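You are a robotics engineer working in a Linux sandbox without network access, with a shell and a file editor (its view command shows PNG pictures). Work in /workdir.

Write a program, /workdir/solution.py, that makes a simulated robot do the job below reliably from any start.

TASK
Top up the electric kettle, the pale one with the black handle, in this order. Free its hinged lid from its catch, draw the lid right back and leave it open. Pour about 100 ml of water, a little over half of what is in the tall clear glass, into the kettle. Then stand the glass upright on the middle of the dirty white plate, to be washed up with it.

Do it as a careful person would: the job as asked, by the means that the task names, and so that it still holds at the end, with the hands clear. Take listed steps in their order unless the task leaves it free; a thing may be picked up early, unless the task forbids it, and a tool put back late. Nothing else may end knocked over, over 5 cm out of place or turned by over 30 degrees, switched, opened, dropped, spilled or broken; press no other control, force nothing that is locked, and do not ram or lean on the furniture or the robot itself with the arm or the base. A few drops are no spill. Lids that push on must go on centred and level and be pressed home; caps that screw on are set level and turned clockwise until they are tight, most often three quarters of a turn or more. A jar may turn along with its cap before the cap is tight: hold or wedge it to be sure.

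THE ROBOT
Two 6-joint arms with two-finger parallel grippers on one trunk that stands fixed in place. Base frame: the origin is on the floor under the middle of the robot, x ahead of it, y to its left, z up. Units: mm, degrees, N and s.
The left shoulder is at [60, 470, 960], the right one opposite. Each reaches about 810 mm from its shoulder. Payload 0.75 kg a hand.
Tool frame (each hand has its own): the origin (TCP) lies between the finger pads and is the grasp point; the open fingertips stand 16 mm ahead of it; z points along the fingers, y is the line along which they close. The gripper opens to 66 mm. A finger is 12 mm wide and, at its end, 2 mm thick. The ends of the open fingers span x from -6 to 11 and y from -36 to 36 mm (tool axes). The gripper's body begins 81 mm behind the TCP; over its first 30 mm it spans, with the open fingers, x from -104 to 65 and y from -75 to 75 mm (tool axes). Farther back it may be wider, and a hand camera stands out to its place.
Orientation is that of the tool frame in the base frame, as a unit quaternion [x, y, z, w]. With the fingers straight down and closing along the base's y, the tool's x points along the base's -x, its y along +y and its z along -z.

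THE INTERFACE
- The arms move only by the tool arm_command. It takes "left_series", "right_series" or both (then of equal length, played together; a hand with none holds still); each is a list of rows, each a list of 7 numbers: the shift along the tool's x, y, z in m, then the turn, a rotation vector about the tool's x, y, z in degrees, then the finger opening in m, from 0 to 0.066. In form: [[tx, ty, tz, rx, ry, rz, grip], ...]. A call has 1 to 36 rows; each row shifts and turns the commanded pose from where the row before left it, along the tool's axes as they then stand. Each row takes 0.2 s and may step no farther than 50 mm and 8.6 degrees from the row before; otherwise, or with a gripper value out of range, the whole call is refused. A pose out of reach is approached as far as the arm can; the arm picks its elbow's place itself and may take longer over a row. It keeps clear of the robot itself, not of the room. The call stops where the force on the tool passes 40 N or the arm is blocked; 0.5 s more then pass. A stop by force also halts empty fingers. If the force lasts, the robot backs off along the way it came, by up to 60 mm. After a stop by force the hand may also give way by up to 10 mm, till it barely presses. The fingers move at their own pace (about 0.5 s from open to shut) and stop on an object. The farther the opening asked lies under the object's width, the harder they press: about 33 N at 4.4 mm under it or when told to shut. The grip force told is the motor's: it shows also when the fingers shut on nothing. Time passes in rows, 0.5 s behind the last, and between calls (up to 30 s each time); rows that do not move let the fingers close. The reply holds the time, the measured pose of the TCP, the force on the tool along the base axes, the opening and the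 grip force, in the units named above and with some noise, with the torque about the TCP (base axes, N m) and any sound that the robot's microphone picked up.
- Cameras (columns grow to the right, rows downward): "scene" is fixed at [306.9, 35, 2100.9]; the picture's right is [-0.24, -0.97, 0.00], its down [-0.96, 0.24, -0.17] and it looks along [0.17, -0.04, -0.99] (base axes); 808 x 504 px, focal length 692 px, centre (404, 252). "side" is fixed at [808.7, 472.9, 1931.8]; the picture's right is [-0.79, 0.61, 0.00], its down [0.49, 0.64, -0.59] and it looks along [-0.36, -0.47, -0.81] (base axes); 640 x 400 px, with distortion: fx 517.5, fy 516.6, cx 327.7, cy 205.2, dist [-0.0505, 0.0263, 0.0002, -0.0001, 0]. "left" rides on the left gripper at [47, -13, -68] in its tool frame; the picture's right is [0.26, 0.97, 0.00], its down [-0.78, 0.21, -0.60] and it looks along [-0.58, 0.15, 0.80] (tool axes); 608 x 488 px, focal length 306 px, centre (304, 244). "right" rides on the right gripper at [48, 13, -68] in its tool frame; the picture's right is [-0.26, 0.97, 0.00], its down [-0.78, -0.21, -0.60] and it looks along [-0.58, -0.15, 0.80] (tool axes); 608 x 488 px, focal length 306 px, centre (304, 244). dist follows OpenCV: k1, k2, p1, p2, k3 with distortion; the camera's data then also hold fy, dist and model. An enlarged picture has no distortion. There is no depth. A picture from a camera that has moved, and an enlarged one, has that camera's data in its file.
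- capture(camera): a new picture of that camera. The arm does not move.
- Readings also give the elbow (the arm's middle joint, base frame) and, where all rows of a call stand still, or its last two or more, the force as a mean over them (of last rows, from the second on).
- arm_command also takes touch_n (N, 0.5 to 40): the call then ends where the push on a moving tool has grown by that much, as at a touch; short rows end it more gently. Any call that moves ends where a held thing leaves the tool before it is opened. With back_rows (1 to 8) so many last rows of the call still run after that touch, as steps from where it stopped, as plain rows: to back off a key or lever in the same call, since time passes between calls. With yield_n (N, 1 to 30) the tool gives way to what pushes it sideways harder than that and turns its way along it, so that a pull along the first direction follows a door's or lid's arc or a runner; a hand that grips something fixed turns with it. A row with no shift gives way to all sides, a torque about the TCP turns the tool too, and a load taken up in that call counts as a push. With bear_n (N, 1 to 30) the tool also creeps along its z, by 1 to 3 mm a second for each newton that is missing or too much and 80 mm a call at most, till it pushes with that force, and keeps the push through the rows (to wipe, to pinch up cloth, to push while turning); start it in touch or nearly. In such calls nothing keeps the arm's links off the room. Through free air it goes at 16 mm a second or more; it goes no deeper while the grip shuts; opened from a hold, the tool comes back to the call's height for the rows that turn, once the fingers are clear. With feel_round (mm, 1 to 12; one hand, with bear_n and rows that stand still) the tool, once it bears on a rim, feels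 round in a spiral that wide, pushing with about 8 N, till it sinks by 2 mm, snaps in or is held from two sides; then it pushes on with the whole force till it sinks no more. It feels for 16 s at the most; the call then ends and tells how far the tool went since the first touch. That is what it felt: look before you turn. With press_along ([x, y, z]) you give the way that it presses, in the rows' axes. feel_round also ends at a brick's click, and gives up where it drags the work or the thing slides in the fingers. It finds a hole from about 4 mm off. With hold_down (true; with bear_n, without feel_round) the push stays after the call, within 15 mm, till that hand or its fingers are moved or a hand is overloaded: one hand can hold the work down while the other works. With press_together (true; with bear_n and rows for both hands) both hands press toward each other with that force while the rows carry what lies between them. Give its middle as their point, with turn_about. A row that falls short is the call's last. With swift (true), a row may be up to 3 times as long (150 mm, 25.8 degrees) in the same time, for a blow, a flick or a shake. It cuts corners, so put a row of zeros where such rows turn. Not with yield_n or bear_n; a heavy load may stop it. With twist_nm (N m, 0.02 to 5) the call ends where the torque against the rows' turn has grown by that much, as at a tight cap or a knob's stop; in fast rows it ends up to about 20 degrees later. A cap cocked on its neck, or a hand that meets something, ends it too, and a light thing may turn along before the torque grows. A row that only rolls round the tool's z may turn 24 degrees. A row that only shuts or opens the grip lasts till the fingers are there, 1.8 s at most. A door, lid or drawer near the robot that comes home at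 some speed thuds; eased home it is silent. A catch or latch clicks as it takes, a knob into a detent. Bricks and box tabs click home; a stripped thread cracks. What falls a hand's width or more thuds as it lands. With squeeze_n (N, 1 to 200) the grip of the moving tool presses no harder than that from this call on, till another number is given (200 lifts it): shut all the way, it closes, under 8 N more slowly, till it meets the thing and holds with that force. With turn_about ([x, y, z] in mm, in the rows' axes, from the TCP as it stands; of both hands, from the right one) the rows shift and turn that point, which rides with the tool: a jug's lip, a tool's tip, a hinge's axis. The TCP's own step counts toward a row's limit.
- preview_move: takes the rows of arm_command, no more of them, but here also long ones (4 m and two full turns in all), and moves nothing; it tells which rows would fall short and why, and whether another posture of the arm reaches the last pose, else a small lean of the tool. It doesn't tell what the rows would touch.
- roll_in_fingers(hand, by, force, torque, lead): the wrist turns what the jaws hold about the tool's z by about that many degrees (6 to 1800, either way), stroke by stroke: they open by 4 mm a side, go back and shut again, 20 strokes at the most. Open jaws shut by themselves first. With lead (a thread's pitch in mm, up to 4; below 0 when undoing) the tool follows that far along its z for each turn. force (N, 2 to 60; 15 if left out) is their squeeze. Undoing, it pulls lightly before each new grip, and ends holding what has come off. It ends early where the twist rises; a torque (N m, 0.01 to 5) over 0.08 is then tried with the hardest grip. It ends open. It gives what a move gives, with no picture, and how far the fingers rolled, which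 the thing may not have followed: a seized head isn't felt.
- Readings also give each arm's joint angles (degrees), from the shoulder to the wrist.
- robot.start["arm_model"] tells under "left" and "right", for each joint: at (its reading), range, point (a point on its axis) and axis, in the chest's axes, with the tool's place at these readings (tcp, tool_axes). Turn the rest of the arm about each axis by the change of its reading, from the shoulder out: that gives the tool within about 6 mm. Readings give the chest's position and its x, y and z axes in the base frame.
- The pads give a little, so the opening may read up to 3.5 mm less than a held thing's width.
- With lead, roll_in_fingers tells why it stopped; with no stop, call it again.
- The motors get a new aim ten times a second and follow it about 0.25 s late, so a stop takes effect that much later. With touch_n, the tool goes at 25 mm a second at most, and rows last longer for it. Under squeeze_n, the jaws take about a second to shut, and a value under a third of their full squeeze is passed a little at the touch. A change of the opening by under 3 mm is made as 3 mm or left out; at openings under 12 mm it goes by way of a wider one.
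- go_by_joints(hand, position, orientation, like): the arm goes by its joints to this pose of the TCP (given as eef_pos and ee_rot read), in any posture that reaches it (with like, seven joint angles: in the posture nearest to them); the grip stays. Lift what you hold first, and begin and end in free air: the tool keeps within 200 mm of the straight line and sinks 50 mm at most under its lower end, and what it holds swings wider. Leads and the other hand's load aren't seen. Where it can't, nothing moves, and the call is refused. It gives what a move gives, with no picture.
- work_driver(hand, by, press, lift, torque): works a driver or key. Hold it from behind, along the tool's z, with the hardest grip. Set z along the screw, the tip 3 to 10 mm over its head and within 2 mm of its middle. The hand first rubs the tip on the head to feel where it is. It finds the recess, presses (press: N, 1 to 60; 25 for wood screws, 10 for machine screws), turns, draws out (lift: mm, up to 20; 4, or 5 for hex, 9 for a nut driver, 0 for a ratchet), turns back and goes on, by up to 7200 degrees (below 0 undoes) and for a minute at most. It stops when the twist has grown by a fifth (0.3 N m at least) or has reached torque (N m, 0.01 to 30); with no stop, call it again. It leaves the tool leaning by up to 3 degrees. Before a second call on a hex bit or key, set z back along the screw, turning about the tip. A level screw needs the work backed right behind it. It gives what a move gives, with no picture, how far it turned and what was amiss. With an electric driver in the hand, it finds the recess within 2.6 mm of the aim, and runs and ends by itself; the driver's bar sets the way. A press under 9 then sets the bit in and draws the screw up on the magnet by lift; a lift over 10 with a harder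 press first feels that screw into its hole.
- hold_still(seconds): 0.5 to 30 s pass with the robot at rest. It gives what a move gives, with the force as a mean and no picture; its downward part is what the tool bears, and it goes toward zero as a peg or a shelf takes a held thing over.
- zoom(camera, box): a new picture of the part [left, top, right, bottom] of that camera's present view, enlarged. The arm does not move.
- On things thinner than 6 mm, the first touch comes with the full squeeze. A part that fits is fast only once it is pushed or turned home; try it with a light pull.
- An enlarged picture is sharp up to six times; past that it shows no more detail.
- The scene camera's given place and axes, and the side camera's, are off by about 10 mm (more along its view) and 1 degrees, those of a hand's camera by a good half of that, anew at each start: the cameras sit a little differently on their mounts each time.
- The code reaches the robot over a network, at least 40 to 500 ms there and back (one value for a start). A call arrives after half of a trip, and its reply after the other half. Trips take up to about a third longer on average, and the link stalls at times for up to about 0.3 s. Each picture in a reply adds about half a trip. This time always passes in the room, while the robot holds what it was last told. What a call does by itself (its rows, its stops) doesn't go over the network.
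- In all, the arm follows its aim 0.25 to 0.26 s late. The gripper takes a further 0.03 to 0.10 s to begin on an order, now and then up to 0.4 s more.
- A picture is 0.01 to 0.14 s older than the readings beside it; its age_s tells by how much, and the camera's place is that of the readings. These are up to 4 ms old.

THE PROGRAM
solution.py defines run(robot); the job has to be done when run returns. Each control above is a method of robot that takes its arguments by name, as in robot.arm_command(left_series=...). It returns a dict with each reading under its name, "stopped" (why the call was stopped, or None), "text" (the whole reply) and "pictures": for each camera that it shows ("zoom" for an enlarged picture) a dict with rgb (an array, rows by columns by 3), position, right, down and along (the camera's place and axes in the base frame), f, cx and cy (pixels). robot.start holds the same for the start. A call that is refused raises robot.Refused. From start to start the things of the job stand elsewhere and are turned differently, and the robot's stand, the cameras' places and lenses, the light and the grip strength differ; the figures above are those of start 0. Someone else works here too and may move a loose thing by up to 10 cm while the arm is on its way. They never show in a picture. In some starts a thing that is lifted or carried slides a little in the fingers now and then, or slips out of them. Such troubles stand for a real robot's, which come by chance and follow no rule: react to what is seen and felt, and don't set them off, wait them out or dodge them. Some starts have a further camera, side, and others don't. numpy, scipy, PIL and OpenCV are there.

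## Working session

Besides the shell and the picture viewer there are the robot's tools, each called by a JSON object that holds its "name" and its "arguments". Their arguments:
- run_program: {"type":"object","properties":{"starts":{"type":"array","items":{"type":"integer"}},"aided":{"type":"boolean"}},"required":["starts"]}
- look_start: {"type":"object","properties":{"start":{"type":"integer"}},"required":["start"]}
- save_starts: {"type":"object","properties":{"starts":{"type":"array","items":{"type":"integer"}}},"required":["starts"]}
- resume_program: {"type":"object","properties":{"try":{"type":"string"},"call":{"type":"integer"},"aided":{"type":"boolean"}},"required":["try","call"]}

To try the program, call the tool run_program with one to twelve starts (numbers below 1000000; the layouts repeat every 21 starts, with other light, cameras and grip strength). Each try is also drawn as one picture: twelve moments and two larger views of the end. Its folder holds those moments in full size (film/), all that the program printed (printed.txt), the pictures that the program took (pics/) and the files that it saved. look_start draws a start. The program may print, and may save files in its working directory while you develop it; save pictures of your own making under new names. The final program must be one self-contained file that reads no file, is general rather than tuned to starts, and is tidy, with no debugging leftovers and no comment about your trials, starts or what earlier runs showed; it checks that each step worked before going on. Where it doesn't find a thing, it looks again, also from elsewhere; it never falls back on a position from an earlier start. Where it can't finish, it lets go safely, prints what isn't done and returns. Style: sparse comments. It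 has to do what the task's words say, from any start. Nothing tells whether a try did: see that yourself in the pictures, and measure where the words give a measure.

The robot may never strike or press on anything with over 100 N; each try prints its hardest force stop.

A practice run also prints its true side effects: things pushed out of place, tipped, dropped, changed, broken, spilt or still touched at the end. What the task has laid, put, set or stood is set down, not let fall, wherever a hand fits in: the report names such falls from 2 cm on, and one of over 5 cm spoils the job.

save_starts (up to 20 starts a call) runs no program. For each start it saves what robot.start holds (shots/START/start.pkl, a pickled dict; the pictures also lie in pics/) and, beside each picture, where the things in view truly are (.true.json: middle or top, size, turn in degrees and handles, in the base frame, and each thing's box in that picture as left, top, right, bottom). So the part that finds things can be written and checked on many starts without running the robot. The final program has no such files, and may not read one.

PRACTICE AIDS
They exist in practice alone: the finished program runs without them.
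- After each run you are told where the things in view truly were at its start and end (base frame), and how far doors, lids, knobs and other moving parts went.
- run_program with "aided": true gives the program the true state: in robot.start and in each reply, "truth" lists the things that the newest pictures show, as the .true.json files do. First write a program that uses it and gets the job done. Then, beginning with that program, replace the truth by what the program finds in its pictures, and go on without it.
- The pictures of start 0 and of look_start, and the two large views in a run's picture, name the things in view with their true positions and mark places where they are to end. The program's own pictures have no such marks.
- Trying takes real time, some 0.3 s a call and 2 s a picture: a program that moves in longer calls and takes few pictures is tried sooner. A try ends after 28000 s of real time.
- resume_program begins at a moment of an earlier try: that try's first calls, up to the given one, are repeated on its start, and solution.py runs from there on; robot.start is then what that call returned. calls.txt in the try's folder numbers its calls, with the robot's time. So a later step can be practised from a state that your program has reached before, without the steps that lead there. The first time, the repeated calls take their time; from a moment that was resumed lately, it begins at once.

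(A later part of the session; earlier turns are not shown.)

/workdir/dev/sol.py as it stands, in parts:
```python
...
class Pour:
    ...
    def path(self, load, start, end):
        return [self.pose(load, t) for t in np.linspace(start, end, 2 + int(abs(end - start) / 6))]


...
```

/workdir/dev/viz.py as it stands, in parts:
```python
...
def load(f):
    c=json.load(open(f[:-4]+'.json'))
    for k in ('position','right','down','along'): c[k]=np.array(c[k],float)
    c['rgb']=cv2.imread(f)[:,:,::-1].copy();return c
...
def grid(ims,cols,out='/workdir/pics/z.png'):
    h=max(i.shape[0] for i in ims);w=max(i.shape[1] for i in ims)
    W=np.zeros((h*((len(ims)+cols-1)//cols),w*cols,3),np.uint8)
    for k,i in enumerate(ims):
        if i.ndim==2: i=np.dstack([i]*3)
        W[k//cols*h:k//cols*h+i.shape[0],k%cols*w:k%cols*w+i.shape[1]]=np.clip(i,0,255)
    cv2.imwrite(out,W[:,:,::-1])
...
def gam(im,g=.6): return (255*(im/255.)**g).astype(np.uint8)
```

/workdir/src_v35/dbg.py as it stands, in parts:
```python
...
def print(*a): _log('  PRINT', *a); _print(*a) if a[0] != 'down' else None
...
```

{"name": "run_program", "arguments": {"starts": [1079,1080,1082,1083,1084,1085,1086,1087,1088,1089,1111,1112]}}

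```text
start 1079: the program ran to its end; ended at 353 s after 182 calls; force stops 0; side effects: none; picture: runs/038_start1079/film.png
truly, at the start (base frame, mm): kettle lid middle [403.0, 176.0, 1109.0], turned to -0.0 degrees (shut 0.0, open 82.0); tall glass middle [429.0, -13.0, 985.0], turned -7.0 degrees; electric kettle middle [431.0, 182.0, 1008.0], turned 14.0 degrees; plate top [430.0, -270.0, 916.0], turned -90.0 degrees; dinner plate middle [430.0, -270.0, 922.0], turned -90.0 degrees; dish brush middle [560.0, -455.0, 930.0], turned -82.0 degrees; dial middle [570.0, 670.0, 958.0], turned to 0.0 degrees (shut 0.0, open 355.0); kitchen timer middle [570.0, 670.0, 927.0], turned -65.0 degrees; fork middle [625.0, -455.0, 921.0], turned -87.0 degrees; cutlery drawer middle [489.0, -369.0, 774.0], slid to 0.0 (shut 0.0, open 420.0)
truly, at the end (base frame, mm): kettle lid middle [452.0, 189.0, 1166.0], turned to 81.9 degrees (shut 0.0, open 82.0); tall glass middle [427.0, -270.0, 991.0], turned -81.0 degrees; electric kettle middle [431.0, 183.0, 1008.0], turned 13.0 degrees; plate top [430.0, -270.0, 916.0], turned -90.0 degrees; dish brush middle [560.0, -455.0, 930.0], turned -82.0 degrees; dinner plate middle [430.0, -270.0, 922.0], turned -90.0 degrees; dial middle [570.0, 670.0, 958.0], turned to 0.0 degrees (shut 0.0, open 355.0); fork middle [625.0, -455.0, 921.0], turned -87.0 degrees; kitchen timer middle [570.0, 670.0, 927.0], turned -65.0 degrees
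truly, parts that move: kettle lid turns from 0 (shut) to 82 (open) degrees: -0 at the start, -0 to 82 on the way, 81.9 at the end; dial turns from 0 (shut) to 355 (open) degrees: 0 at the start, 0 to 0 on the way, 0 at the end; cutlery drawer slides from 0 (shut) to 420 (open) mm: 0 at the start, 0 to 0 on the way, 0 at the end; kettle switch turns from 0 (shut) to 14 (open) degrees: -0 at the start, -0 to -0 on the way, 0 at the end

start 1080: the program ran to its end; ended at 420 s after 188 calls; force stops 0; side effects: none; picture: runs/038_start1080/film.png
truly, at the start (base frame, mm): kettle lid middle [604.0, 325.0, 1109.0], turned to -0.0 degrees (shut 0.0, open 82.0); tall glass middle [536.0, 29.0, 985.0], turned 172.0 degrees; electric kettle middle [606.0, 353.0, 1008.0], turned 86.0 degrees; plate top [480.0, -220.0, 916.0], turned -90.0 degrees; dinner plate middle [480.0, -220.0, 922.0], turned -90.0 degrees; dish brush middle [610.0, -405.0, 930.0], turned -82.0 degrees; fork middle [675.0, -405.0, 921.0], turned -87.0 degrees
truly, at the end (base frame, mm): kettle lid middle [607.0, 374.0, 1166.0], turned to 81.9 degrees (shut 0.0, open 82.0); tall glass middle [480.0, -222.0, 991.0], turned 155.0 degrees; electric kettle middle [606.0, 352.0, 1008.0], turned 86.0 degrees; plate top [480.0, -220.0, 916.0], turned -90.0 degrees; dish brush middle [610.0, -405.0, 930.0], turned -82.0 degrees; dinner plate middle [480.0, -220.0, 922.0], turned -90.0 degrees
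truly, parts that move: kettle lid turns from 0 (shut) to 82 (open) degrees: -0 at the start, -0 to 82 on the way, 81.9 at the end; cutlery drawer slides from 0 (shut) to 420 (open) mm: 0 at the start, 0 to 0 on the way, 0 at the end; kettle switch turns from 0 (shut) to 14 (open) degrees: -0 at the start, -0 to -0 on the way, 0 at the end; dial turns from 0 (shut) to 355 (open) degrees: 0 at the start, 0 to 0 on the way, 0 at the end

start 1082: the program ran to its end; ended at 686 s after 386 calls; force stops 0; side effects: glass tipped; spilled 80 ml or g; something was spilt; picture: runs/038_start1082/film.png
truly, at the start (base frame, mm): kettle lid middle [563.0, 280.0, 1109.0], turned to -0.0 degrees (shut 0.0, open 82.0); tall glass middle [616.0, 0.0, 985.0], turned -135.0 degrees; electric kettle middle [589.0, 269.0, 1008.0], turned -22.0 degrees; plate top [580.0, -220.0, 916.0], turned -90.0 degrees; dinner plate middle [580.0, -220.0, 922.0], turned -90.0 degrees
truly, at the end (base frame, mm): kettle lid middle [611.0, 261.0, 1166.0], turned to 81.8 degrees (shut 0.0, open 82.0); tall glass middle [569.0, 23.0, 941.0], turned -63.0 degrees; electric kettle middle [591.0, 269.0, 1008.0], turned -22.0 degrees; plate top [580.0, -220.0, 916.0], turned -90.0 degrees
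truly, parts that move: kettle lid turns from 0 (shut) to 82 (open) degrees: -0 at the start, -0 to 82 on the way, 81.8 at the end; kettle switch turns from 0 (shut) to 14 (open) degrees: -0 at the start, -0 to -0 on the way, 0 at the end; dial turns from 0 (shut) to 355 (open) degrees: 0 at the start, 0 to 0 on the way, 0 at the end; cutlery drawer slides from 0 (shut) to 420 (open) mm: 0 at the start, 0 to 0 on the way, 0 at the end
Not done: standing the glass on the plate (the glass is not found).

start 1083: the program ran to its end; ended at 506 s after 291 calls; force stops 0; side effects: dish brush was pushed out of place; plate was pushed out of place; picture: runs/038_start1083/film.png
truly, at the start (base frame, mm): kettle lid middle [612.0, 308.0, 1109.0], turned to -0.0 degrees (shut 0.0, open 82.0); tall glass middle [558.0, -77.0, 985.0], turned -49.0 degrees; electric kettle middle [613.0, 336.0, 1008.0], turned 90.0 degrees; plate top [530.0, -270.0, 916.0], turned -90.0 degrees; dinner plate middle [530.0, -270.0, 922.0], turned -90.0 degrees; dish brush middle [660.0, -455.0, 930.0], turned -82.0 degrees
truly, at the end (base frame, mm): kettle lid middle [614.0, 356.0, 1166.0], turned to 81.8 degrees (shut 0.0, open 82.0); tall glass middle [608.0, -411.0, 991.0], turned -76.0 degrees; electric kettle middle [615.0, 334.0, 1008.0], turned 90.0 degrees; plate top [608.0, -409.0, 916.0], turned -92.0 degrees; dinner plate middle [608.0, -409.0, 922.0], turned -92.0 degrees
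truly, parts that move: kettle lid turns from 0 (shut) to 82 (open) degrees: -0 at the start, -0 to 82 on the way, 81.8 at the end; cutlery drawer slides from 0 (shut) to 420 (open) mm: 0 at the start, 0 to 0 on the way, 0 at the end; kettle switch turns from 0 (shut) to 14 (open) degrees: -0 at the start, -0 to -0 on the way, 0 at the end; dial turns from 0 (shut) to 355 (open) degrees: 0 at the start, 0 to 0 on the way, 0 at the end

start 1084: the program ran to its end; ended at 413 s after 204 calls; force stops 0; side effects: none; picture: runs/038_start1084/film.png
truly, at the start (base frame, mm): kettle lid middle [557.0, 201.0, 1109.0], turned to -0.0 degrees (shut 0.0, open 82.0); tall glass middle [578.0, 3.0, 985.0], turned 148.0 degrees; electric kettle middle [531.0, 212.0, 1008.0], turned 159.0 degrees; plate top [530.0, -270.0, 916.0], turned -90.0 degrees; kettle switch middle [544.0, 310.0, 932.0], turned to -0.0 degrees (shut 0.0, open 14.0); dinner plate middle [530.0, -270.0, 922.0], turned -90.0 degrees; dish brush middle [660.0, -455.0, 930.0], turned -82.0 degrees
truly, at the end (base frame, mm): kettle lid middle [509.0, 221.0, 1166.0], turned to 81.8 degrees (shut 0.0, open 82.0); tall glass middle [529.0, -272.0, 991.0], turned 87.0 degrees; electric kettle middle [529.0, 213.0, 1008.0], turned 158.0 degrees; plate top [530.0, -270.0, 916.0], turned -90.0 degrees; kettle switch middle [542.0, 312.0, 932.0], turned to 0.0 degrees (shut 0.0, open 14.0); dinner plate middle [530.0, -270.0, 922.0], turned -90.0 degrees; dish brush middle [660.0, -455.0, 930.0], turned -82.0 degrees
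truly, parts that move: kettle lid turns from 0 (shut) to 82 (open) degrees: -0 at the start, -0 to 82 on the way, 81.8 at the end; kettle switch turns from 0 (shut) to 14 (open) degrees: -0 at the start, -0 to -0 on the way, 0 at the end; cutlery drawer slides from 0 (shut) to 420 (open) mm: 0 at the start, 0 to 0 on the way, 0 at the end; dial turns from 0 (shut) to 355 (open) degrees: 0 at the start, 0 to 0 on the way, 0 at the end

start 1085: the program ran to its end; ended at 459 s after 247 calls; force stops 0; side effects: none; picture: runs/038_start1085/film.png
truly, at the start (base frame, mm): kettle lid middle [565.0, 278.0, 1109.0], turned to -0.0 degrees (shut 0.0, open 82.0); tall glass middle [645.0, -33.0, 985.0], turned 136.0 degrees; electric kettle middle [537.0, 285.0, 1008.0], turned 168.0 degrees; plate top [530.0, -270.0, 916.0], turned -90.0 degrees; kettle switch middle [534.0, 384.0, 932.0], turned to -0.0 degrees (shut 0.0, open 14.0); dinner plate middle [530.0, -270.0, 922.0], turned -90.0 degrees; dish brush middle [660.0, -455.0, 930.0], turned -82.0 degrees
truly, at the end (base frame, mm): kettle lid middle [514.0, 289.0, 1166.0], turned to 81.7 degrees (shut 0.0, open 82.0); tall glass middle [529.0, -272.0, 991.0], turned 129.0 degrees; electric kettle middle [536.0, 285.0, 1008.0], turned 167.0 degrees; plate top [530.0, -270.0, 916.0], turned -90.0 degrees; kettle switch middle [533.0, 384.0, 932.0], turned to 0.0 degrees (shut 0.0, open 14.0); dinner plate middle [530.0, -270.0, 922.0], turned -90.0 degrees; dish brush middle [660.0, -455.0, 930.0], turned -82.0 degrees
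truly, parts that move: kettle lid turns from 0 (shut) to 82 (open) degrees: -0 at the start, -0 to 82 on the way, 81.7 at the end; kettle switch turns from 0 (shut) to 14 (open) degrees: -0 at the start, -0 to -0 on the way, 0 at the end; dial turns from 0 (shut) to 355 (open) degrees: 0 at the start, 0 to 0 on the way, 0 at the end; cutlery drawer slides from 0 (shut) to 420 (open) mm: 0 at the start, 0 to 0 on the way, 0 at the end

start 1086: the program ran to its end; ended at 322 s after 158 calls; force stops 0; side effects: none; picture: runs/038_start1086/film.png
truly, at the start (base frame, mm): kettle lid middle [409.0, 105.0, 1109.0], turned to -0.0 degrees (shut 0.0, open 82.0); tall glass middle [487.0, -61.0, 985.0], turned -113.0 degrees; electric kettle middle [425.0, 128.0, 1008.0], turned 57.0 degrees; plate top [430.0, -270.0, 916.0], turned -90.0 degrees; dinner plate middle [430.0, -270.0, 922.0], turned -90.0 degrees; dish brush middle [560.0, -455.0, 930.0], turned -82.0 degrees; dial middle [570.0, 670.0, 958.0], turned to 0.0 degrees (shut 0.0, open 355.0); fork middle [625.0, -455.0, 921.0], turned -87.0 degrees; kitchen timer middle [570.0, 670.0, 927.0], turned -65.0 degrees
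truly, at the end (base frame, mm): kettle lid middle [436.0, 142.0, 1166.0], turned to 81.8 degrees (shut 0.0, open 82.0); tall glass middle [424.0, -268.0, 991.0], turned -153.0 degrees; electric kettle middle [424.0, 124.0, 1008.0], turned 56.0 degrees; plate top [430.0, -270.0, 916.0], turned -90.0 degrees; dish brush middle [560.0, -455.0, 930.0], turned -82.0 degrees; dinner plate middle [430.0, -270.0, 922.0], turned -90.0 degrees; dial middle [570.0, 670.0, 958.0], turned to 0.0 degrees (shut 0.0, open 355.0); fork middle [625.0, -455.0, 921.0], turned -87.0 degrees; kitchen timer middle [570.0, 670.0, 927.0], turned -65.0 degrees
truly, parts that move: kettle lid turns from 0 (shut) to 82 (open) degrees: -0 at the start, -0 to 82 on the way, 81.8 at the end; dial turns from 0 (shut) to 355 (open) degrees: 0 at the start, 0 to 0 on the way, 0 at the end; kettle switch turns from 0 (shut) to 14 (open) degrees: -0 at the start, -0 to -0 on the way, 0 at the end; cutlery drawer slides from 0 (shut) to 420 (open) mm: 0 at the start, 0 to 0 on the way, 0 at the end

start 1087: the program ran to its end; ended at 474 s after 229 calls; force stops 0; side effects: none; picture: runs/038_start1087/film.png
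truly, at the start (base frame, mm): kettle lid middle [369.0, 92.0, 1109.0], turned to -0.0 degrees (shut 0.0, open 82.0); tall glass middle [532.0, -69.0, 985.0], turned -117.0 degrees; electric kettle middle [361.0, 65.0, 1008.0], turned -105.0 degrees; plate top [430.0, -320.0, 916.0], turned -90.0 degrees; dinner plate middle [430.0, -320.0, 922.0], turned -90.0 degrees; dish brush middle [560.0, -505.0, 930.0], turned -82.0 degrees; dial middle [570.0, 620.0, 958.0], turned to 0.0 degrees (shut 0.0, open 355.0); kitchen timer middle [570.0, 620.0, 927.0], turned -65.0 degrees; fork middle [625.0, -505.0, 921.0], turned -87.0 degrees; cutlery drawer middle [489.0, -418.0, 774.0], slid to 0.0 (shut 0.0, open 420.0)
truly, at the end (base frame, mm): kettle lid middle [351.0, 46.0, 1166.0], turned to 82.0 degrees (shut 0.0, open 82.0); tall glass middle [427.0, -323.0, 991.0], turned 176.0 degrees; electric kettle middle [357.0, 67.0, 1008.0], turned -106.0 degrees; plate top [430.0, -320.0, 916.0], turned -90.0 degrees; dinner plate middle [430.0, -320.0, 922.0], turned -90.0 degrees; dish brush middle [560.0, -505.0, 930.0], turned -82.0 degrees; dial middle [570.0, 620.0, 958.0], turned to 0.0 degrees (shut 0.0, open 355.0); kitchen timer middle [570.0, 620.0, 927.0], turned -65.0 degrees; fork middle [625.0, -505.0, 921.0], turned -87.0 degrees
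truly, parts that move: kettle lid turns from 0 (shut) to 82 (open) degrees: -0 at the start, -0 to 82 on the way, 82 at the end; dial turns from 0 (shut) to 355 (open) degrees: 0 at the start, 0 to 0 on the way, 0 at the end; cutlery drawer slides from 0 (shut) to 420 (open) mm: 0 at the start, 0 to 0 on the way, 0 at the end; kettle switch turns from 0 (shut) to 14 (open) degrees: -0 at the start, -0 to -0 on the way, 0 at the end

start 1088: the program ran to its end; ended at 403 s after 228 calls; force stops 0; side effects: none; picture: runs/038_start1088/film.png
truly, at the start (base frame, mm): kettle lid middle [530.0, 213.0, 1109.0], turned to -0.0 degrees (shut 0.0, open 82.0); tall glass middle [604.0, -50.0, 985.0], turned 76.0 degrees; electric kettle middle [547.0, 191.0, 1008.0], turned -50.0 degrees; plate top [530.0, -270.0, 916.0], turned -90.0 degrees; dinner plate middle [530.0, -270.0, 922.0], turned -90.0 degrees; dish brush middle [660.0, -455.0, 930.0], turned -82.0 degrees
truly, at the end (base frame, mm): kettle lid middle [564.0, 172.0, 1166.0], turned to 81.9 degrees (shut 0.0, open 82.0); tall glass middle [526.0, -272.0, 991.0], turned 60.0 degrees; electric kettle middle [550.0, 189.0, 1008.0], turned -50.0 degrees; plate top [530.0, -270.0, 916.0], turned -90.0 degrees; dinner plate middle [530.0, -270.0, 922.0], turned -90.0 degrees; dish brush middle [660.0, -455.0, 930.0], turned -82.0 degrees
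truly, parts that move: kettle lid turns from 0 (shut) to 82 (open) degrees: -0 at the start, -0 to 81.9 on the way, 81.9 at the end; kettle switch turns from 0 (shut) to 14 (open) degrees: -0 at the start, -0 to -0 on the way, 0 at the end; dial turns from 0 (shut) to 355 (open) degrees: 0 at the start, 0 to 0 on the way, 0 at the end

start 1089: the program ran to its end; ended at 393 s after 177 calls; force stops 0; side effects: none; picture: runs/038_start1089/film.png
truly, at the start (base frame, mm): kettle lid middle [475.0, 115.0, 1109.0], turned to -0.0 degrees (shut 0.0, open 82.0); tall glass middle [441.0, -75.0, 985.0], turned -99.0 degrees; electric kettle middle [476.0, 143.0, 1008.0], turned 88.0 degrees; plate top [430.0, -320.0, 916.0], turned -90.0 degrees; dinner plate middle [430.0, -320.0, 922.0], turned -90.0 degrees; dish brush middle [560.0, -505.0, 930.0], turned -82.0 degrees; dial middle [570.0, 620.0, 958.0], turned to 0.0 degrees (shut 0.0, open 355.0); kitchen timer middle [570.0, 620.0, 927.0], turned -65.0 degrees; fork middle [625.0, -505.0, 921.0], turned -87.0 degrees; cutlery drawer middle [489.0, -418.0, 774.0], slid to 0.0 (shut 0.0, open 420.0)
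truly, at the end (base frame, mm): kettle lid middle [476.0, 166.0, 1166.0], turned to 81.8 degrees (shut 0.0, open 82.0); tall glass middle [428.0, -319.0, 991.0], turned -161.0 degrees; electric kettle middle [476.0, 144.0, 1008.0], turned 87.0 degrees; plate top [430.0, -320.0, 916.0], turned -90.0 degrees; dinner plate middle [430.0, -320.0, 922.0], turned -90.0 degrees; dish brush middle [560.0, -505.0, 930.0], turned -82.0 degrees; dial middle [570.0, 620.0, 958.0], turned to 0.0 degrees (shut 0.0, open 355.0); kitchen timer middle [570.0, 620.0, 927.0], turned -65.0 degrees; fork middle [625.0, -505.0, 921.0], turned -87.0 degrees
truly, parts that move: kettle lid turns from 0 (shut) to 82 (open) degrees: -0 at the start, -0 to 82 on the way, 81.8 at the end; dial turns from 0 (shut) to 355 (open) degrees: 0 at the start, 0 to 0 on the way, 0 at the end; cutlery drawer slides from 0 (shut) to 420 (open) mm: 0 at the start, 0 to 0 on the way, 0 at the end; kettle switch turns from 0 (shut) to 14 (open) degrees: -0 at the start, -0 to -0 on the way, 0 at the end

start 1111: the program ran to its end; ended at 313 s after 156 calls; force stops 0; side effects: none; picture: runs/038_start1111/film.png
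truly, at the start (base frame, mm): kettle lid middle [459.0, -8.0, 1109.0], turned to -0.0 degrees (shut 0.0, open 82.0); tall glass middle [390.0, -185.0, 985.0], turned -13.0 degrees; electric kettle middle [450.0, 18.0, 1008.0], turned 111.0 degrees; plate top [430.0, -370.0, 916.0], turned -90.0 degrees; dinner plate middle [430.0, -370.0, 922.0], turned -90.0 degrees; dial middle [570.0, 570.0, 958.0], turned to 0.0 degrees (shut 0.0, open 355.0); dish brush middle [560.0, -555.0, 930.0], turned -82.0 degrees; kitchen timer middle [570.0, 570.0, 927.0], turned -65.0 degrees; fork middle [625.0, -555.0, 921.0], turned -87.0 degrees; cutlery drawer middle [489.0, -468.0, 774.0], slid to 0.0 (shut 0.0, open 420.0)
truly, at the end (base frame, mm): kettle lid middle [442.0, 39.0, 1166.0], turned to 81.9 degrees (shut 0.0, open 82.0); tall glass middle [429.0, -373.0, 991.0], turned 9.0 degrees; electric kettle middle [449.0, 19.0, 1008.0], turned 110.0 degrees; plate top [430.0, -370.0, 916.0], turned -90.0 degrees; dinner plate middle [430.0, -370.0, 922.0], turned -90.0 degrees; dial middle [570.0, 570.0, 958.0], turned to 0.0 degrees (shut 0.0, open 355.0); kitchen timer middle [570.0, 570.0, 927.0], turned -65.0 degrees; dish brush middle [560.0, -555.0, 930.0], turned -82.0 degrees
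truly, parts that move: kettle lid turns from 0 (shut) to 82 (open) degrees: -0 at the start, -0 to 82 on the way, 81.9 at the end; dial turns from 0 (shut) to 355 (open) degrees: 0 at the start, 0 to 0 on the way, 0 at the end; cutlery drawer slides from 0 (shut) to 420 (open) mm: 0 at the start, 0 to 0 on the way, 0 at the end; kettle switch turns from 0 (shut) to 14 (open) degrees: -0 at the start, -0 to -0 on the way, 0 at the end

start 1112: the program ran to its end; ended at 293 s after 154 calls; force stops 0; side effects: none; picture: runs/038_start1112/film.png
truly, at the start (base frame, mm): kettle lid middle [382.0, 110.0, 1109.0], turned to -0.0 degrees (shut 0.0, open 82.0); tall glass middle [481.0, -110.0, 985.0], turned -89.0 degrees; electric kettle middle [410.0, 109.0, 1008.0], turned 1.0 degrees; plate top [430.0, -370.0, 916.0], turned -90.0 degrees; dinner plate middle [430.0, -370.0, 922.0], turned -90.0 degrees; dial middle [570.0, 570.0, 958.0], turned to 0.0 degrees (shut 0.0, open 355.0); dish brush middle [560.0, -555.0, 930.0], turned -82.0 degrees; kitchen timer middle [570.0, 570.0, 927.0], turned -65.0 degrees; fork middle [625.0, -555.0, 921.0], turned -87.0 degrees; cutlery drawer middle [489.0, -468.0, 774.0], slid to 0.0 (shut 0.0, open 420.0)
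truly, at the end (base frame, mm): kettle lid middle [432.0, 110.0, 1166.0], turned to 81.8 degrees (shut 0.0, open 82.0); tall glass middle [430.0, -371.0, 991.0], turned -144.0 degrees; electric kettle middle [410.0, 109.0, 1008.0], turned 1.0 degrees; plate top [430.0, -370.0, 916.0], turned -90.0 degrees; dinner plate middle [430.0, -370.0, 922.0], turned -90.0 degrees; dial middle [570.0, 570.0, 958.0], turned to 0.0 degrees (shut 0.0, open 355.0); dish brush middle [560.0, -555.0, 930.0], turned -82.0 degrees; kitchen timer middle [570.0, 570.0, 927.0], turned -65.0 degrees; fork middle [625.0, -555.0, 921.0], turned -87.0 degrees
truly, parts that move: kettle lid turns from 0 (shut) to 82 (open) degrees: -0 at the start, -0 to 82 on the way, 81.8 at the end; dial turns from 0 (shut) to 355 (open) degrees: 0 at the start, 0 to 0 on the way, 0 at the end; cutlery drawer slides from 0 (shut) to 420 (open) mm: 0 at the start, 0 to 0 on the way, 0 at the end; kettle switch turns from 0 (shut) to 14 (open) degrees: -0 at the start, -0 to -0 on the way, 0 at the end
```

View /workdir/runs/038_start1082/film.png

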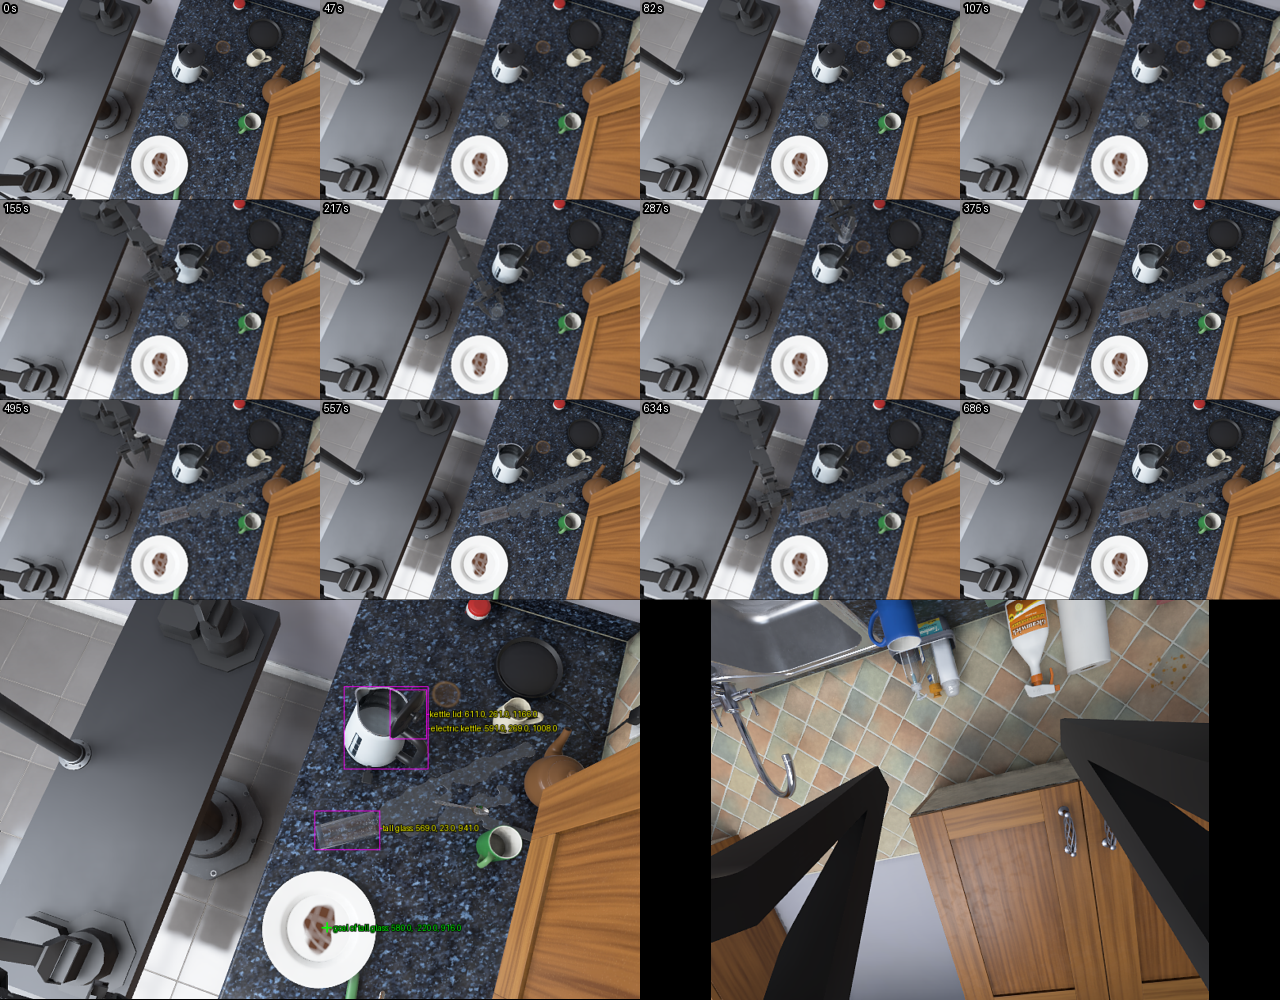

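View /workdir/runs/038_start1083/film.png

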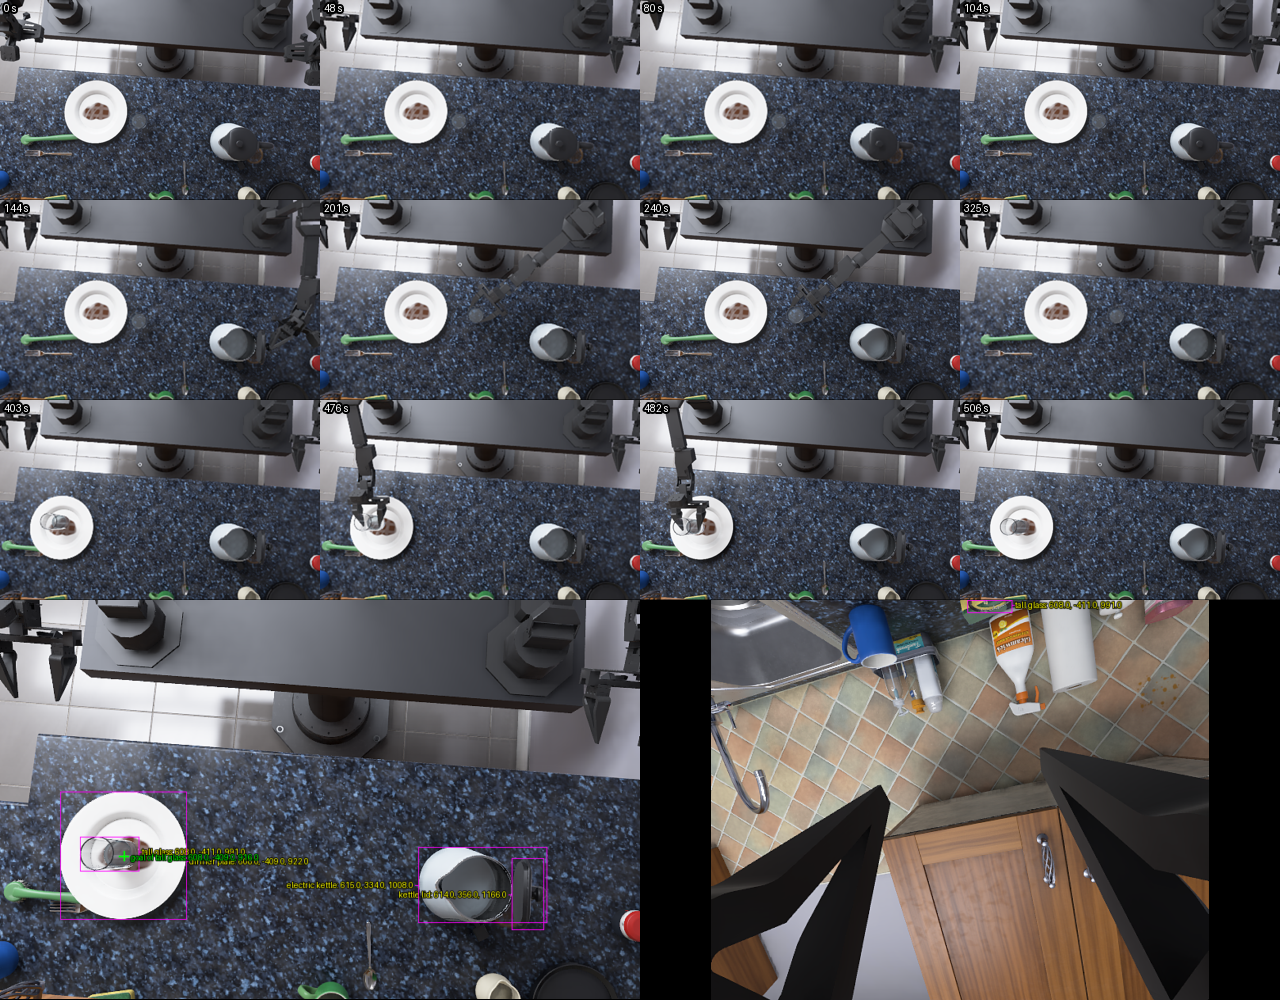

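```bash
cd /workdir; ls runs/038_start1082 runs/038_start1082/pics | head -20; sed -n 150,260p runs/038_start1082/calls.txt | cut -c1-110
```

```text
runs/038_start1082:
calls.txt
film
film.png
pics
printed.txt
solution.py

runs/038_start1082/pics:
000_left.json
000_left.png
000_right.json
000_right.png
000_scene.json
000_scene.png
000_side.json
000_side.png
006_left.json
006_left.png
010_left.json
150 261.2 s arm_command
151 261.3 s capture
152 263.5 s arm_command
153 269.3 s arm_command
154 271.1 s arm_command
155 275.8 s arm_command
156 278.4 s arm_command
157 280.0 s arm_command
158 284.2 s arm_command
159 286.9 s arm_command
160 287.7 s arm_command
161 287.8 s capture
162 296.5 s arm_command
163 297.3 s arm_command
164 297.4 s capture
165 301.9 s arm_command
166 302.8 s arm_command
167 302.9 s capture
168 307.6 s arm_command
169 308.4 s arm_command
170 308.5 s capture
171 312.9 s arm_command
172 313.7 s arm_command
173 313.8 s capture
174 316.8 s arm_command
175 317.8 s arm_command
176 320.3 s arm_command
177 321.9 s arm_command
178 323.1 s arm_command
179 325.5 s arm_command
180 327.4 s arm_command
181 332.2 s arm_command
182 336.5 s arm_command
183 337.3 s arm_command
184 337.4 s capture
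185 342.5 s arm_command
186 343.7 s arm_command
187 344.5 s arm_command
188 344.6 s capture
189 346.7 s arm_command
190 347.6 s arm_command
191 347.7 s capture
192 349.2 s arm_command
193 350.1 s arm_command
194 350.2 s capture
195 351.6 s arm_command
196 353.4 s arm_command
197 354.8 s arm_command
198 355.6 s arm_command
199 355.7 s capture
200 359.2 s arm_command
201 360.0 s arm_command
202 360.1 s capture
203 361.7 s capture
204 366.3 s arm_command
205 367.2 s go_by_joints
206 368.4 s arm_command
207 370.0 s arm_command
208 374.6 s arm_command
209 374.8 s capture
210 378.5 s arm_command
211 379.3 s arm_command
212 379.4 s capture
213 385.0 s arm_command
214 385.8 s arm_command
215 385.9 s capture
216 393.8 s arm_command
217 394.6 s arm_command
218 394.7 s capture
219 399.7 s arm_command
220 400.6 s arm_command
221 400.7 s capture
222 404.0 s arm_command
223 404.8 s arm_command
224 404.9 s capture
225 408.8 s arm_command
226 409.6 s arm_command
227 409.7 s capture
228 413.7 s arm_command
229 414.5 s arm_command
230 414.6 s capture
231 419.6 s arm_command
232 420.4 s arm_command
233 420.5 s capture
234 422.5 s arm_command
235 423.8 s arm_command
236 426.0 s arm_command
237 426.1 s capture
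238 430.1 s arm_command
239 430.9 s arm_command
240 431.0 s capture
241 434.4 s arm_command
242 435.2 s arm_command
243 435.3 s capture
244 441.1 s arm_command
245 441.9 s arm_command
246 442.0 s capture
247 445.1 s arm_command
248 445.9 s arm_command
249 446.0 s capture
250 450.0 s arm_command
251 450.9 s arm_command
252 450.9 s capture
253 454.6 s arm_command
254 455.4 s arm_command
255 455.6 s capture
256 459.6 s arm_command
257 460.4 s arm_command
258 460.5 s capture
259 462.8 s arm_command
260 464.0 s arm_command
```

```bash
cd /workdir; cat > dev/pp.py <<'E'
import sys,glob,cv2,numpy as np,json
sys.path.insert(0,'/workdir/dev')
from viz import grid,gam
run,a,b=sys.argv[1],int(sys.argv[2]),int(sys.argv[3]); s=float(sys.argv[4]) if len(sys.argv)>4 else .7; c=int(sys.argv[5]) if len(sys.argv)>5 else 4
ims=[]
for f in sorted(glob.glob(f'/workdir/runs/{run}/pics/*.png')):
    n=f.split('/')[-1]
    if a<=int(n.split('_')[0])<=b:
        im=cv2.imread(f)[...,::-1]; j=json.load(open(f[:-3]+'json'))
        if 'left' in n or 'right' in n: im=im[::-1,::-1]
        im=cv2.resize(gam(im.copy(),.8),(int(608*s),int(488*s)),interpolation=cv2.INTER_AREA)
        cv2.putText(im,n[:-4],(4,16),0,.55,(255,255,0),2); ims.append(im); print(n,np.round(j.get('position',[0])))
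grid(ims,c)
E
python3 dev/pp.py 038_start1082 170 210; cp pics/z.png pics/z1.png; awk '$1>=170 && $1<=235' runs/038_start1083/calls.txt | tr '\n' ';' | sed 's/arm_command/a/g'; python3 dev/pp.py 038_start1083 180 228
```

```text
172_left.png [ 527.  486. 1054.]
173_scene.png [ 546. -168. 2110.]
176_left.png [ 518.  444. 1156.]
188_left.png [ 528.  485. 1062.]
191_left.png [ 342.  461. 1102.]
195_left.png [ 265.  394. 1106.]
198_left.png [ 357.  240. 1060.]
201_left.png [ 447.   69. 1012.]
170 320.0 s a;171 324.7 s a;172 328.8 s a;173 329.6 s a;174 329.7 s capture;175 334.7 s a;176 335.9 s a;177 336.8 s a;178 336.9 s capture;179 338.8 s a;180 339.6 s a;181 339.8 s capture;182 341.5 s a;183 342.3 s a;184 342.5 s capture;185 343.9 s a;186 345.7 s a;187 347.2 s a;188 348.1 s a;189 348.2 s capture;190 351.7 s a;191 352.6 s a;192 352.7 s capture;193 354.2 s capture;194 360.2 s a;195 361.1 s a;196 361.2 s capture;197 362.8 s capture;198 367.2 s a;199 368.0 s a;200 368.1 s capture;201 369.8 s capture;202 373.4 s a;203 374.2 s a;204 374.4 s capture;205 378.2 s a;206 379.1 s a;207 379.2 s capture;208 380.7 s capture;209 383.4 s a;210 385.9 s a;211 387.4 s a;212 388.9 s a;213 390.5 s a;214 392.3 s a;215 394.7 s a;216 396.6 s a;217 399.0 s a;218 399.9 s a;219 400.0 s capture;220 403.4 s a;221 403.5 s capture;222 405.6 s a;223 406.8 s a;224 406.9 s capture;225 409.4 s a;226 410.2 s a;227 410.4 s capture;228 415.8 s a;229 417.0 s a;230 417.8 s a;231 417.9 s capture;232 419.9 s a;233 420.8 s a;234 420.9 s capture;235 422.4 s a;185_left.png [ 511.  127. 1073.]
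188_left.png [ 474.   81. 1069.]
192_left.png [ 464.   50. 1023.]
203_right.png [ 356. -161. 1133.]
207_right.png [ 387. -141.  969.]
210_right.png [ 422. -105.  953.]
214_right.png [445. -82. 949.]
219_right.png [471. -60. 950.]
222_right.png [471. -59. 995.]
223_scene.png [ 584.   22. 2113.]
226_right.png [ 379. -178. 1050.]
227_scene.png [ 584.   22. 2113.]
```

View /workdir/pics/z1.png

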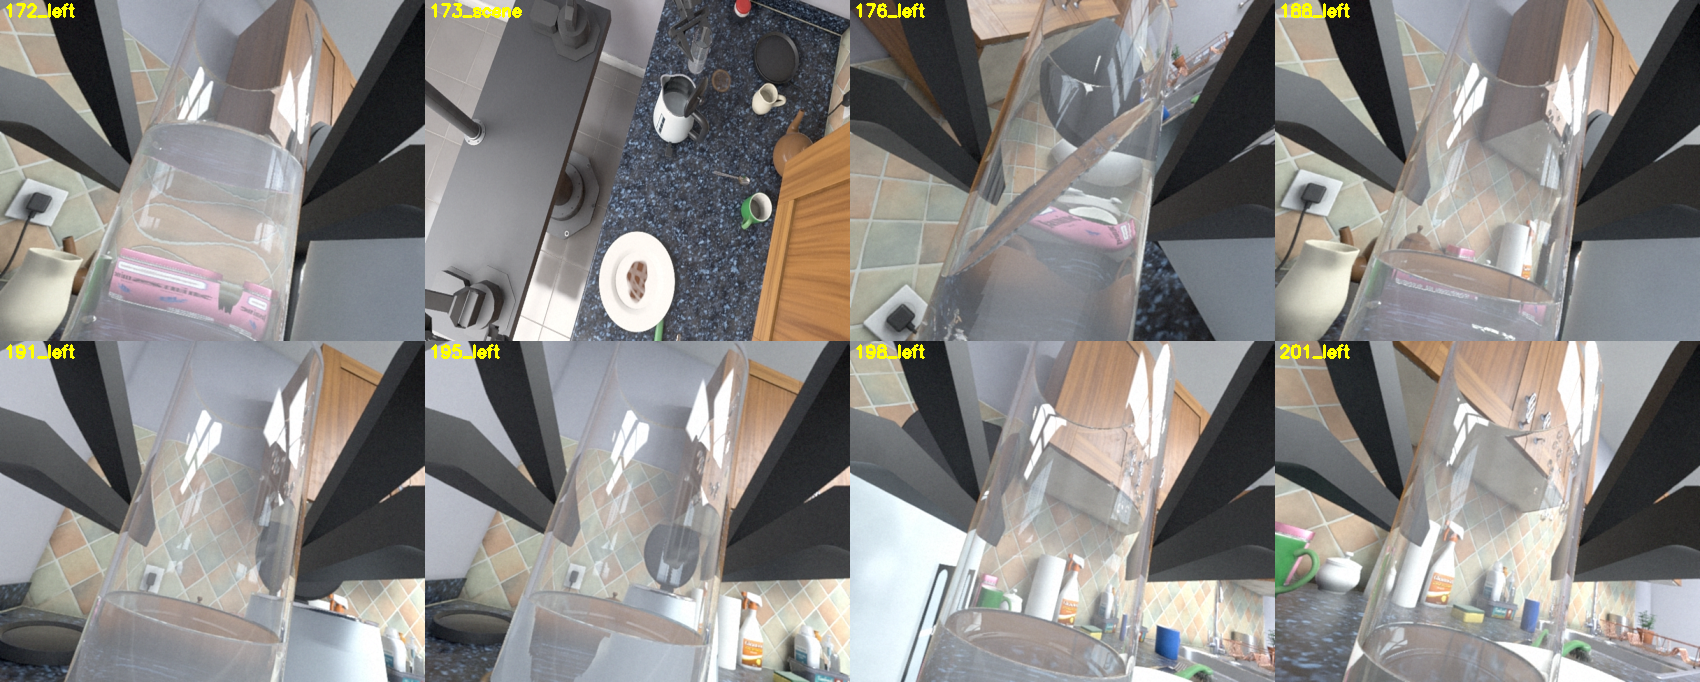

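View /workdir/pics/z.png

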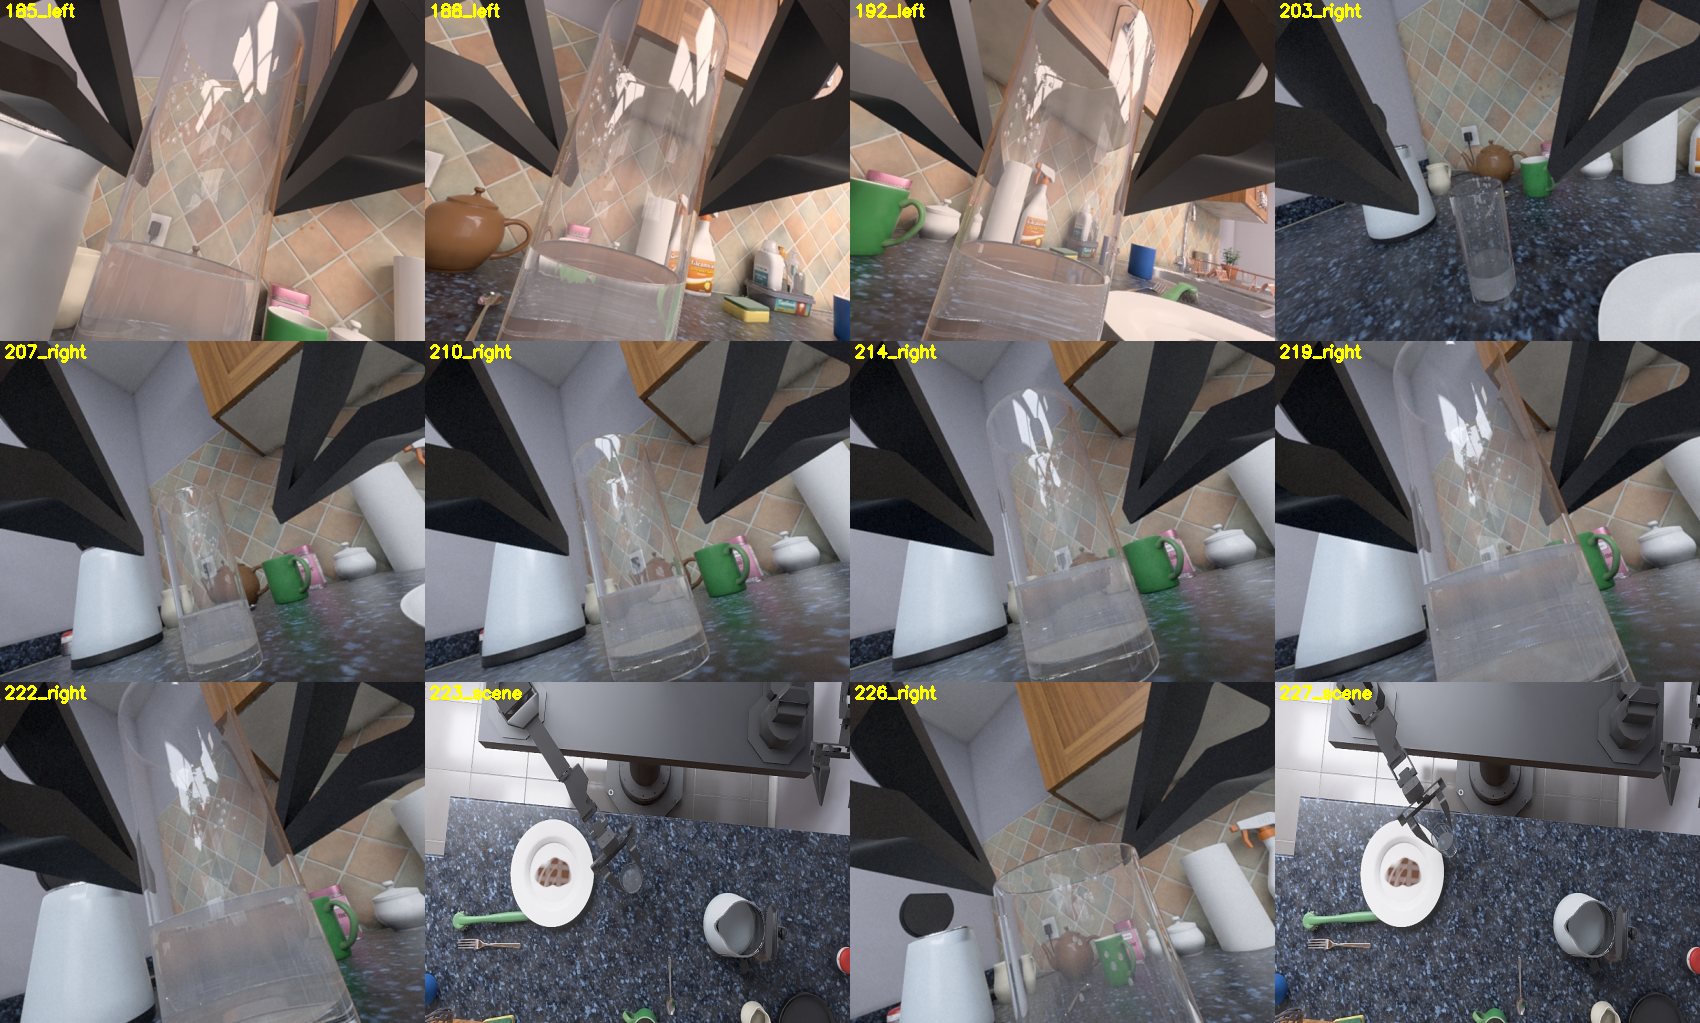

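```bash
cd /workdir; python3 dev/pp.py 038_start1082 202 246; cp pics/z.png pics/z1.png; python3 dev/pp.py 038_start1083 228 262
```

```text
214_right.png [ 337. -157. 1128.]
218_right.png [ 378. -127.  966.]
221_right.png [411. -91. 951.]
224_right.png [433. -66. 947.]
230_right.png [457. -41. 948.]
233_right.png [457. -41. 994.]
234_scene.png [ 546. -168. 2110.]
240_scene.png [ 546. -168. 2110.]
243_right.png [ 301. -220. 1130.]
246_right.png [ 444. -292. 1130.]
230_right.png [ 449. -292. 1065.]
231_scene.png [ 584.   22. 2113.]
234_right.png [ 408. -339. 1137.]
237_right.png [ 519. -410. 1125.]
238_scene.png [ 584.   22. 2113.]
249_right.png [ 383. -423. 1142.]
252_scene.png [ 584.   22. 2113.]
255_scene.png [ 584.   22. 2113.]
258_right.png [ 363. -424. 1141.]
262_right.png [ 396. -422.  971.]
```

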